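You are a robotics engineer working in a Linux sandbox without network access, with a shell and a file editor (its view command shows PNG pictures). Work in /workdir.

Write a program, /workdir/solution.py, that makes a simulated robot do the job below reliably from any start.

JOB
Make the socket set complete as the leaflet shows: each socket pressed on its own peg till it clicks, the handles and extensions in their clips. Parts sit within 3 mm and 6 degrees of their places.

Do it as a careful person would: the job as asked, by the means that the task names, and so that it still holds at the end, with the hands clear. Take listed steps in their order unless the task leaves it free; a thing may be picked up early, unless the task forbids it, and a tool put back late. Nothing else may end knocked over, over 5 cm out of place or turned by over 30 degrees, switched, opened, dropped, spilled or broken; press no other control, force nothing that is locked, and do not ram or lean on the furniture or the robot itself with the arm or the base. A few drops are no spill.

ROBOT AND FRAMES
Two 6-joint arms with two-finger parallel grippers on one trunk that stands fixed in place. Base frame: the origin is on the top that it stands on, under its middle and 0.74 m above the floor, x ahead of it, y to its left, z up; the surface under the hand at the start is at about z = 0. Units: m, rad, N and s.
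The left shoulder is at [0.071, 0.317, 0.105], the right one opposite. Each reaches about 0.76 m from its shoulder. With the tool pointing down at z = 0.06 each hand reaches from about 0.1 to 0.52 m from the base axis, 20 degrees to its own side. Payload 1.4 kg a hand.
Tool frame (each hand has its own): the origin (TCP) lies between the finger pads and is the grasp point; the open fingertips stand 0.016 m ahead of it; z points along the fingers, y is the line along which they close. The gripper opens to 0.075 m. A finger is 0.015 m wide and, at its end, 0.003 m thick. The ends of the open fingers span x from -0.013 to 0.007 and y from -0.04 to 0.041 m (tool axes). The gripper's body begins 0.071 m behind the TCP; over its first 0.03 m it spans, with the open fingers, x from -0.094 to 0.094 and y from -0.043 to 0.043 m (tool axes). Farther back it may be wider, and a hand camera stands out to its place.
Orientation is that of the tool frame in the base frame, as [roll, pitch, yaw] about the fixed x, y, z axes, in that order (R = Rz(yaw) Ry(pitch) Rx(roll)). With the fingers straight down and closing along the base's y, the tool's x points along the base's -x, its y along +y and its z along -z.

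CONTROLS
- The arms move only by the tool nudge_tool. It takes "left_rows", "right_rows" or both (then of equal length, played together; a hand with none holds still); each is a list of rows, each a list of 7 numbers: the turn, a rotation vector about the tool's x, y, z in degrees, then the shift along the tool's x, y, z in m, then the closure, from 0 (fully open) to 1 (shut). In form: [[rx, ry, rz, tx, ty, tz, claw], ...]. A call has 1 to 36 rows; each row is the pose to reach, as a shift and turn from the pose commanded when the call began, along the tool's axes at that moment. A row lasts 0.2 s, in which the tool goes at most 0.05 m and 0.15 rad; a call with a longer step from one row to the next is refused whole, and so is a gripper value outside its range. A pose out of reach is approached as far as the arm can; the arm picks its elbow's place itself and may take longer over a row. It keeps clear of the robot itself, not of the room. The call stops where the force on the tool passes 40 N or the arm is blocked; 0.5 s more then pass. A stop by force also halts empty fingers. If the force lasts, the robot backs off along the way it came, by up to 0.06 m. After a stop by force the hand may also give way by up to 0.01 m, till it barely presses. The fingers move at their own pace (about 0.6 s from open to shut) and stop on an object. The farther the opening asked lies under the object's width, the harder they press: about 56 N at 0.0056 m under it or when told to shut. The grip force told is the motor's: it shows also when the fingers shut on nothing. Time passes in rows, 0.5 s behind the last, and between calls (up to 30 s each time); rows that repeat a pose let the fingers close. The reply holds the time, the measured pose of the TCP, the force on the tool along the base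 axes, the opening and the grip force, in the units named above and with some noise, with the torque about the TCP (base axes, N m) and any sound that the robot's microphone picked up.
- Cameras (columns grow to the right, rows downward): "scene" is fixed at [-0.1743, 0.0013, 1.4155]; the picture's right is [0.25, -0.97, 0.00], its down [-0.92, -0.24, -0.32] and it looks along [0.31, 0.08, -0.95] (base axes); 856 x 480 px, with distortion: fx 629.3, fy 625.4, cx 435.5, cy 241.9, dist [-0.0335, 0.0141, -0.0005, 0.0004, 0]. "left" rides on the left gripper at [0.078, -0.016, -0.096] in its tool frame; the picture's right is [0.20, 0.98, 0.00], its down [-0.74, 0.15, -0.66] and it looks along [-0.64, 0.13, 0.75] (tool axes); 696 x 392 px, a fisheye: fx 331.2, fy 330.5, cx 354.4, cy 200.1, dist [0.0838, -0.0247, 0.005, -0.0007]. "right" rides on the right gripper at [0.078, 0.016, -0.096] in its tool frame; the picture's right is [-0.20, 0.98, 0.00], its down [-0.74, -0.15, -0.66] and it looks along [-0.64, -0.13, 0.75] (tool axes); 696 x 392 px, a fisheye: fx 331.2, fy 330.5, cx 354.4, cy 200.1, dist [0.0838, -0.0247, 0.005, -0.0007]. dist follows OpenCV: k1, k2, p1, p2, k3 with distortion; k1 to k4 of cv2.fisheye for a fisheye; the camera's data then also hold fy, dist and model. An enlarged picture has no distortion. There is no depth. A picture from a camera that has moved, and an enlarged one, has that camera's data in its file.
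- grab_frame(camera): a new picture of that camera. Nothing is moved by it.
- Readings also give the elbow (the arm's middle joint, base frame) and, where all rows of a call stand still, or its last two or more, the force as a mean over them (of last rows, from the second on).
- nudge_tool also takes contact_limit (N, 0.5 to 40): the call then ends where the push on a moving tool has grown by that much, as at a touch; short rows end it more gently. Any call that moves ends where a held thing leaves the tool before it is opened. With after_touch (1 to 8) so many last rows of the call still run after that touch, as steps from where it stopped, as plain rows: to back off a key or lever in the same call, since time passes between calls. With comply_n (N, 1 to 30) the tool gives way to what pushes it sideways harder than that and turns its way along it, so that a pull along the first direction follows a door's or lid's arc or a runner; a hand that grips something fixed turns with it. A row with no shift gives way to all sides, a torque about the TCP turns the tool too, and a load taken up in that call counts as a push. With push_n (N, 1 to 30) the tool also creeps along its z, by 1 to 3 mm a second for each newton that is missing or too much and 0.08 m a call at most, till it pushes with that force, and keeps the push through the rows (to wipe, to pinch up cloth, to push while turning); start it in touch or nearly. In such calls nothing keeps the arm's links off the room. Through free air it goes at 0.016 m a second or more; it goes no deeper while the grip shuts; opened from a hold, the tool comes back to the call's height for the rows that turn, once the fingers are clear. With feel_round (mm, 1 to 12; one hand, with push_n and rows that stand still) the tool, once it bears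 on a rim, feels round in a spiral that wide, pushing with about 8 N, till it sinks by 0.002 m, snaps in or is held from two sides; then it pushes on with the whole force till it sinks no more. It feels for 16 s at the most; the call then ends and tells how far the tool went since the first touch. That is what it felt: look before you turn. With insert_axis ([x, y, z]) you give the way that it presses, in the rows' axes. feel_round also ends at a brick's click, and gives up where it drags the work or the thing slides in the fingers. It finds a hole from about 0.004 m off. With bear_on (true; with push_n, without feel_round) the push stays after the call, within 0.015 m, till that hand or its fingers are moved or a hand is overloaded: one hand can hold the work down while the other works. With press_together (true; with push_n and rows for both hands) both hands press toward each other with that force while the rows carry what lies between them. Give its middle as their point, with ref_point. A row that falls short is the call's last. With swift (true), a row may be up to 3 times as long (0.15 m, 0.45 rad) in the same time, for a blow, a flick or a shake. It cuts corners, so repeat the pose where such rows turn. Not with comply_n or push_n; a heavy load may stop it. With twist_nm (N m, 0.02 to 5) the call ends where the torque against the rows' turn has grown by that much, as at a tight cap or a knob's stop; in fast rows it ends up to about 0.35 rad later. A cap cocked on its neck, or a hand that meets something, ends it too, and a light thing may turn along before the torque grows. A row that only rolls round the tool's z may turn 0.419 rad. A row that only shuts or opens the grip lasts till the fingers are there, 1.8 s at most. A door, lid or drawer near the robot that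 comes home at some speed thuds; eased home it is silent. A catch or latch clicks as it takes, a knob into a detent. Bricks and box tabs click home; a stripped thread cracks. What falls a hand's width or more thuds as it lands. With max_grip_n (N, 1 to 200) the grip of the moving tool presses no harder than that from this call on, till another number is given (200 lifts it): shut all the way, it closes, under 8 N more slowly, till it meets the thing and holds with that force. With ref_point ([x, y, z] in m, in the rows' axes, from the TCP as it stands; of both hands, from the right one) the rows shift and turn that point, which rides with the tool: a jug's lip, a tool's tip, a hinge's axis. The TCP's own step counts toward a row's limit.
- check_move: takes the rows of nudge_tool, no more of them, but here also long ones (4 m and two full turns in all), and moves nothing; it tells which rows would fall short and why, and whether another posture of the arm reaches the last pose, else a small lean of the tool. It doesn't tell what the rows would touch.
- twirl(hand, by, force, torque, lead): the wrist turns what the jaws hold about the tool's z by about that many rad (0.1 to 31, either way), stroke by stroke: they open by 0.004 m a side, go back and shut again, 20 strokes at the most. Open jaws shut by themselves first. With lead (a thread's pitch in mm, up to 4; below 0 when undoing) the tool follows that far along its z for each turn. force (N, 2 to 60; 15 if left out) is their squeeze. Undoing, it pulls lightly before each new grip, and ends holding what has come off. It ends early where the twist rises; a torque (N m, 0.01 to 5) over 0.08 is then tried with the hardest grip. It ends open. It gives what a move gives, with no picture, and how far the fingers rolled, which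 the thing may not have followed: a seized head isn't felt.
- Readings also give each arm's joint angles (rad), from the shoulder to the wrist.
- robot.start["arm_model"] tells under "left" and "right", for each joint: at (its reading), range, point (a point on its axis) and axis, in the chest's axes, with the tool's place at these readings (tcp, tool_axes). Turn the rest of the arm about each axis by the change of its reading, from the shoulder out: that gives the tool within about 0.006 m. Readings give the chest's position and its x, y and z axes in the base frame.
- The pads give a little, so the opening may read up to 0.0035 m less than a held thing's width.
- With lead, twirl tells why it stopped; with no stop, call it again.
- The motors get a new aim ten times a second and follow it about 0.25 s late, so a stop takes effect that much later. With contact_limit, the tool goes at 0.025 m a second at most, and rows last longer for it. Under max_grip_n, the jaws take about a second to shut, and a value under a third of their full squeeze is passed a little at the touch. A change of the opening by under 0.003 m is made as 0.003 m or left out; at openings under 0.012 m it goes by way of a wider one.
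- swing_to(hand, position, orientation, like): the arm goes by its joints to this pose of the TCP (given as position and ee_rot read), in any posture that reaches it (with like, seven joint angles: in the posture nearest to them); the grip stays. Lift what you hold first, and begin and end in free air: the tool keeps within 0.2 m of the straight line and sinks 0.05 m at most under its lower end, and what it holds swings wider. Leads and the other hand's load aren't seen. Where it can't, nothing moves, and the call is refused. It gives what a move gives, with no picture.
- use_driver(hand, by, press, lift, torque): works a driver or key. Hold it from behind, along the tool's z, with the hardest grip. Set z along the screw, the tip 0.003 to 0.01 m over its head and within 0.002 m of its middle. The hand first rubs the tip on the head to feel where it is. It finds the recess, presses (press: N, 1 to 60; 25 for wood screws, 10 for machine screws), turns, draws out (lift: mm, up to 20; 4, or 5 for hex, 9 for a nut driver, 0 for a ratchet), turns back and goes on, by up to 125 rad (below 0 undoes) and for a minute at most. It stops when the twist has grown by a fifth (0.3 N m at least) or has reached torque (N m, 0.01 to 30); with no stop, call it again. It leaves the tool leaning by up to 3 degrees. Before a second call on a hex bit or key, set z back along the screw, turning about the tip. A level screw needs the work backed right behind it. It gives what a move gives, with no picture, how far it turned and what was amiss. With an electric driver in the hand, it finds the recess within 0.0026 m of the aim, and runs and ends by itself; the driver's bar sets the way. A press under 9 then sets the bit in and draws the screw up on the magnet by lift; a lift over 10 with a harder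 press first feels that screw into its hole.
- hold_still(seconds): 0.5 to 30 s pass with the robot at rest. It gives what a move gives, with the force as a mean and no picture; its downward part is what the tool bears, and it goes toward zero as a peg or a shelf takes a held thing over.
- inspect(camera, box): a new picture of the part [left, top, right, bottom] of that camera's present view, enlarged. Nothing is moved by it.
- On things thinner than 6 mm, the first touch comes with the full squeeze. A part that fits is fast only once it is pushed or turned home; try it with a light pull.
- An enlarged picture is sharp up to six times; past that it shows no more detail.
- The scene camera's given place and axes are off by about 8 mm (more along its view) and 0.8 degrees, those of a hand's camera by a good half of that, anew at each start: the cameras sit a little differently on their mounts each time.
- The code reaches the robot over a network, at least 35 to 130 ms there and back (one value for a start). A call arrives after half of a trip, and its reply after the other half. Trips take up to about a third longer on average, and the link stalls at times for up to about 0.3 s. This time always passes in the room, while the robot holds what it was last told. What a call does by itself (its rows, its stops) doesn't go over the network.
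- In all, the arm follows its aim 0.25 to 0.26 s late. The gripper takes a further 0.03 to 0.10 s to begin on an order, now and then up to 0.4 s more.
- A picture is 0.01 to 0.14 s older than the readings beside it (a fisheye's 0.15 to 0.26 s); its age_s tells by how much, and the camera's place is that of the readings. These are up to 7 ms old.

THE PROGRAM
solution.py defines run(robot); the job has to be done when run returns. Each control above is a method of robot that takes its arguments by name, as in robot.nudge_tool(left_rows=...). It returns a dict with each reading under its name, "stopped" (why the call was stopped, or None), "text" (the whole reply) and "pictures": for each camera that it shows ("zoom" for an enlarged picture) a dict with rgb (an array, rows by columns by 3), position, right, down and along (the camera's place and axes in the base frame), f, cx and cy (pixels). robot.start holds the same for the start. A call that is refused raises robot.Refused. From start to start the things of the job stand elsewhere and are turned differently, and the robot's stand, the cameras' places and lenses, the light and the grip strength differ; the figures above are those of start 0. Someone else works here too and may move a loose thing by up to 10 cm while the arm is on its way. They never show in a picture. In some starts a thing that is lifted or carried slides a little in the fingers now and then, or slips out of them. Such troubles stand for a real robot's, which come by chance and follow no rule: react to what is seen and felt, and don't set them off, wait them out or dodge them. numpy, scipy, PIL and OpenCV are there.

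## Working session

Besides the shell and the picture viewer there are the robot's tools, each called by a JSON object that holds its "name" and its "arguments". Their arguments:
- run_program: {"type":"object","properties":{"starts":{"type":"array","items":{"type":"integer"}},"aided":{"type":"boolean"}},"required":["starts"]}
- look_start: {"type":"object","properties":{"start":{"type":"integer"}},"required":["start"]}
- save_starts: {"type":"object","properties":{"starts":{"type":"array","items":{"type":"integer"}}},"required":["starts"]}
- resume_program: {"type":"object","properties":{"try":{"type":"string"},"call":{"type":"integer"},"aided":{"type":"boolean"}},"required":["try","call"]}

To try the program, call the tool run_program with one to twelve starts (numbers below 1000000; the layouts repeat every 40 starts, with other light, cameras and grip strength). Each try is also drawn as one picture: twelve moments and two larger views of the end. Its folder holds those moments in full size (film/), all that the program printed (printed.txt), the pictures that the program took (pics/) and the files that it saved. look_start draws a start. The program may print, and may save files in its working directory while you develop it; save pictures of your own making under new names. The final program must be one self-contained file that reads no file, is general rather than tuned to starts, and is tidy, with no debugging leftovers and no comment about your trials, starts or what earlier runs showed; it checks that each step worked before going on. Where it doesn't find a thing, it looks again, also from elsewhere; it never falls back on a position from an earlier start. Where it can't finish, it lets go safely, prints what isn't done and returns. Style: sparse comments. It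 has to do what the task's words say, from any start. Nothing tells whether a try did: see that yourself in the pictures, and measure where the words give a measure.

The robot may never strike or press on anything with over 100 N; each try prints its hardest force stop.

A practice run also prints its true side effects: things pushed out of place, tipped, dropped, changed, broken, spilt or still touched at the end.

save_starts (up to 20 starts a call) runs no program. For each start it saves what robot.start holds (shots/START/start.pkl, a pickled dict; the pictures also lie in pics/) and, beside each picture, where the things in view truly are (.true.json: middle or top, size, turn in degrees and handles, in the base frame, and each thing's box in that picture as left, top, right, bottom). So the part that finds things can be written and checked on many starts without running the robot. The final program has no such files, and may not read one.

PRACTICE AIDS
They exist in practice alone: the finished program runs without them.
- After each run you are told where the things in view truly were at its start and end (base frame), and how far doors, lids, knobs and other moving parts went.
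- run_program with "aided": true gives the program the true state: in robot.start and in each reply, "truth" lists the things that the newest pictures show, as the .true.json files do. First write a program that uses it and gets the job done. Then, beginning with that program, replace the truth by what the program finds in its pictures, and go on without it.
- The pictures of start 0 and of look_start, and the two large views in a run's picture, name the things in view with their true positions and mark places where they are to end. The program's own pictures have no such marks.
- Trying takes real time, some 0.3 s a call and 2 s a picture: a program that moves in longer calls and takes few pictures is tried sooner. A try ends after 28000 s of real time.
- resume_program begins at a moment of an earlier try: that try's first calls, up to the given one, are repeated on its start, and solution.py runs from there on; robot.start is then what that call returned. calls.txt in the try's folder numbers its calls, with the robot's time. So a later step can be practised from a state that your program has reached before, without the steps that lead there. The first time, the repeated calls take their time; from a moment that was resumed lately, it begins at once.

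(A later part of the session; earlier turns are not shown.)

View /workdir/tmp/a.png

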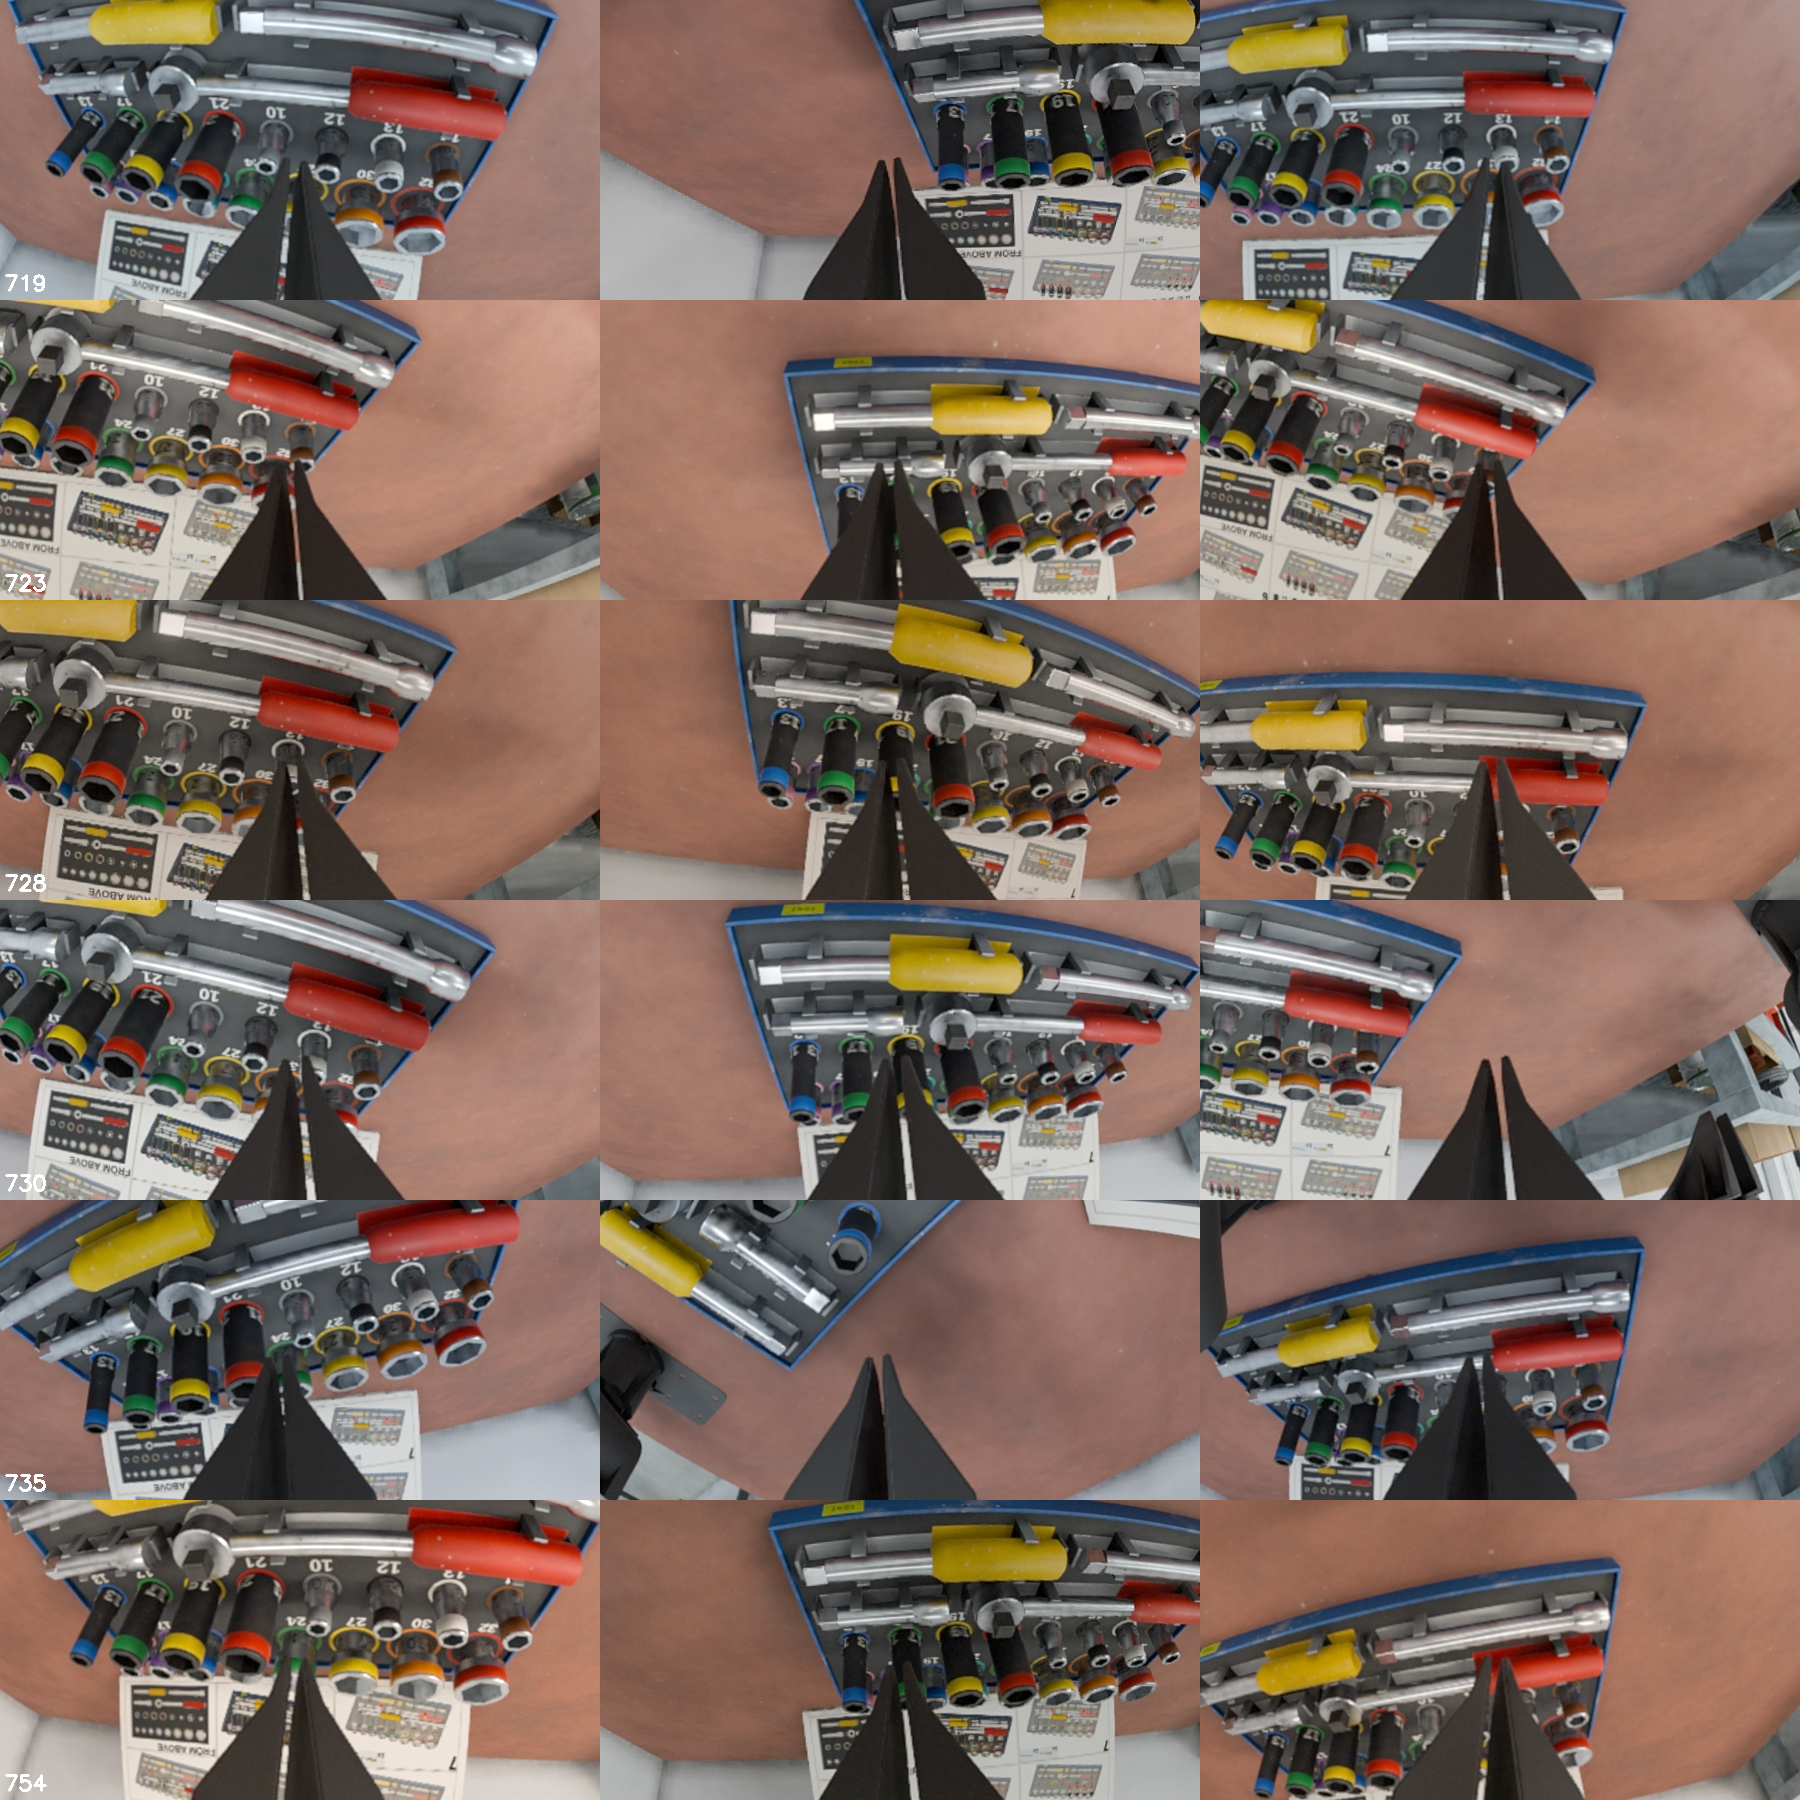

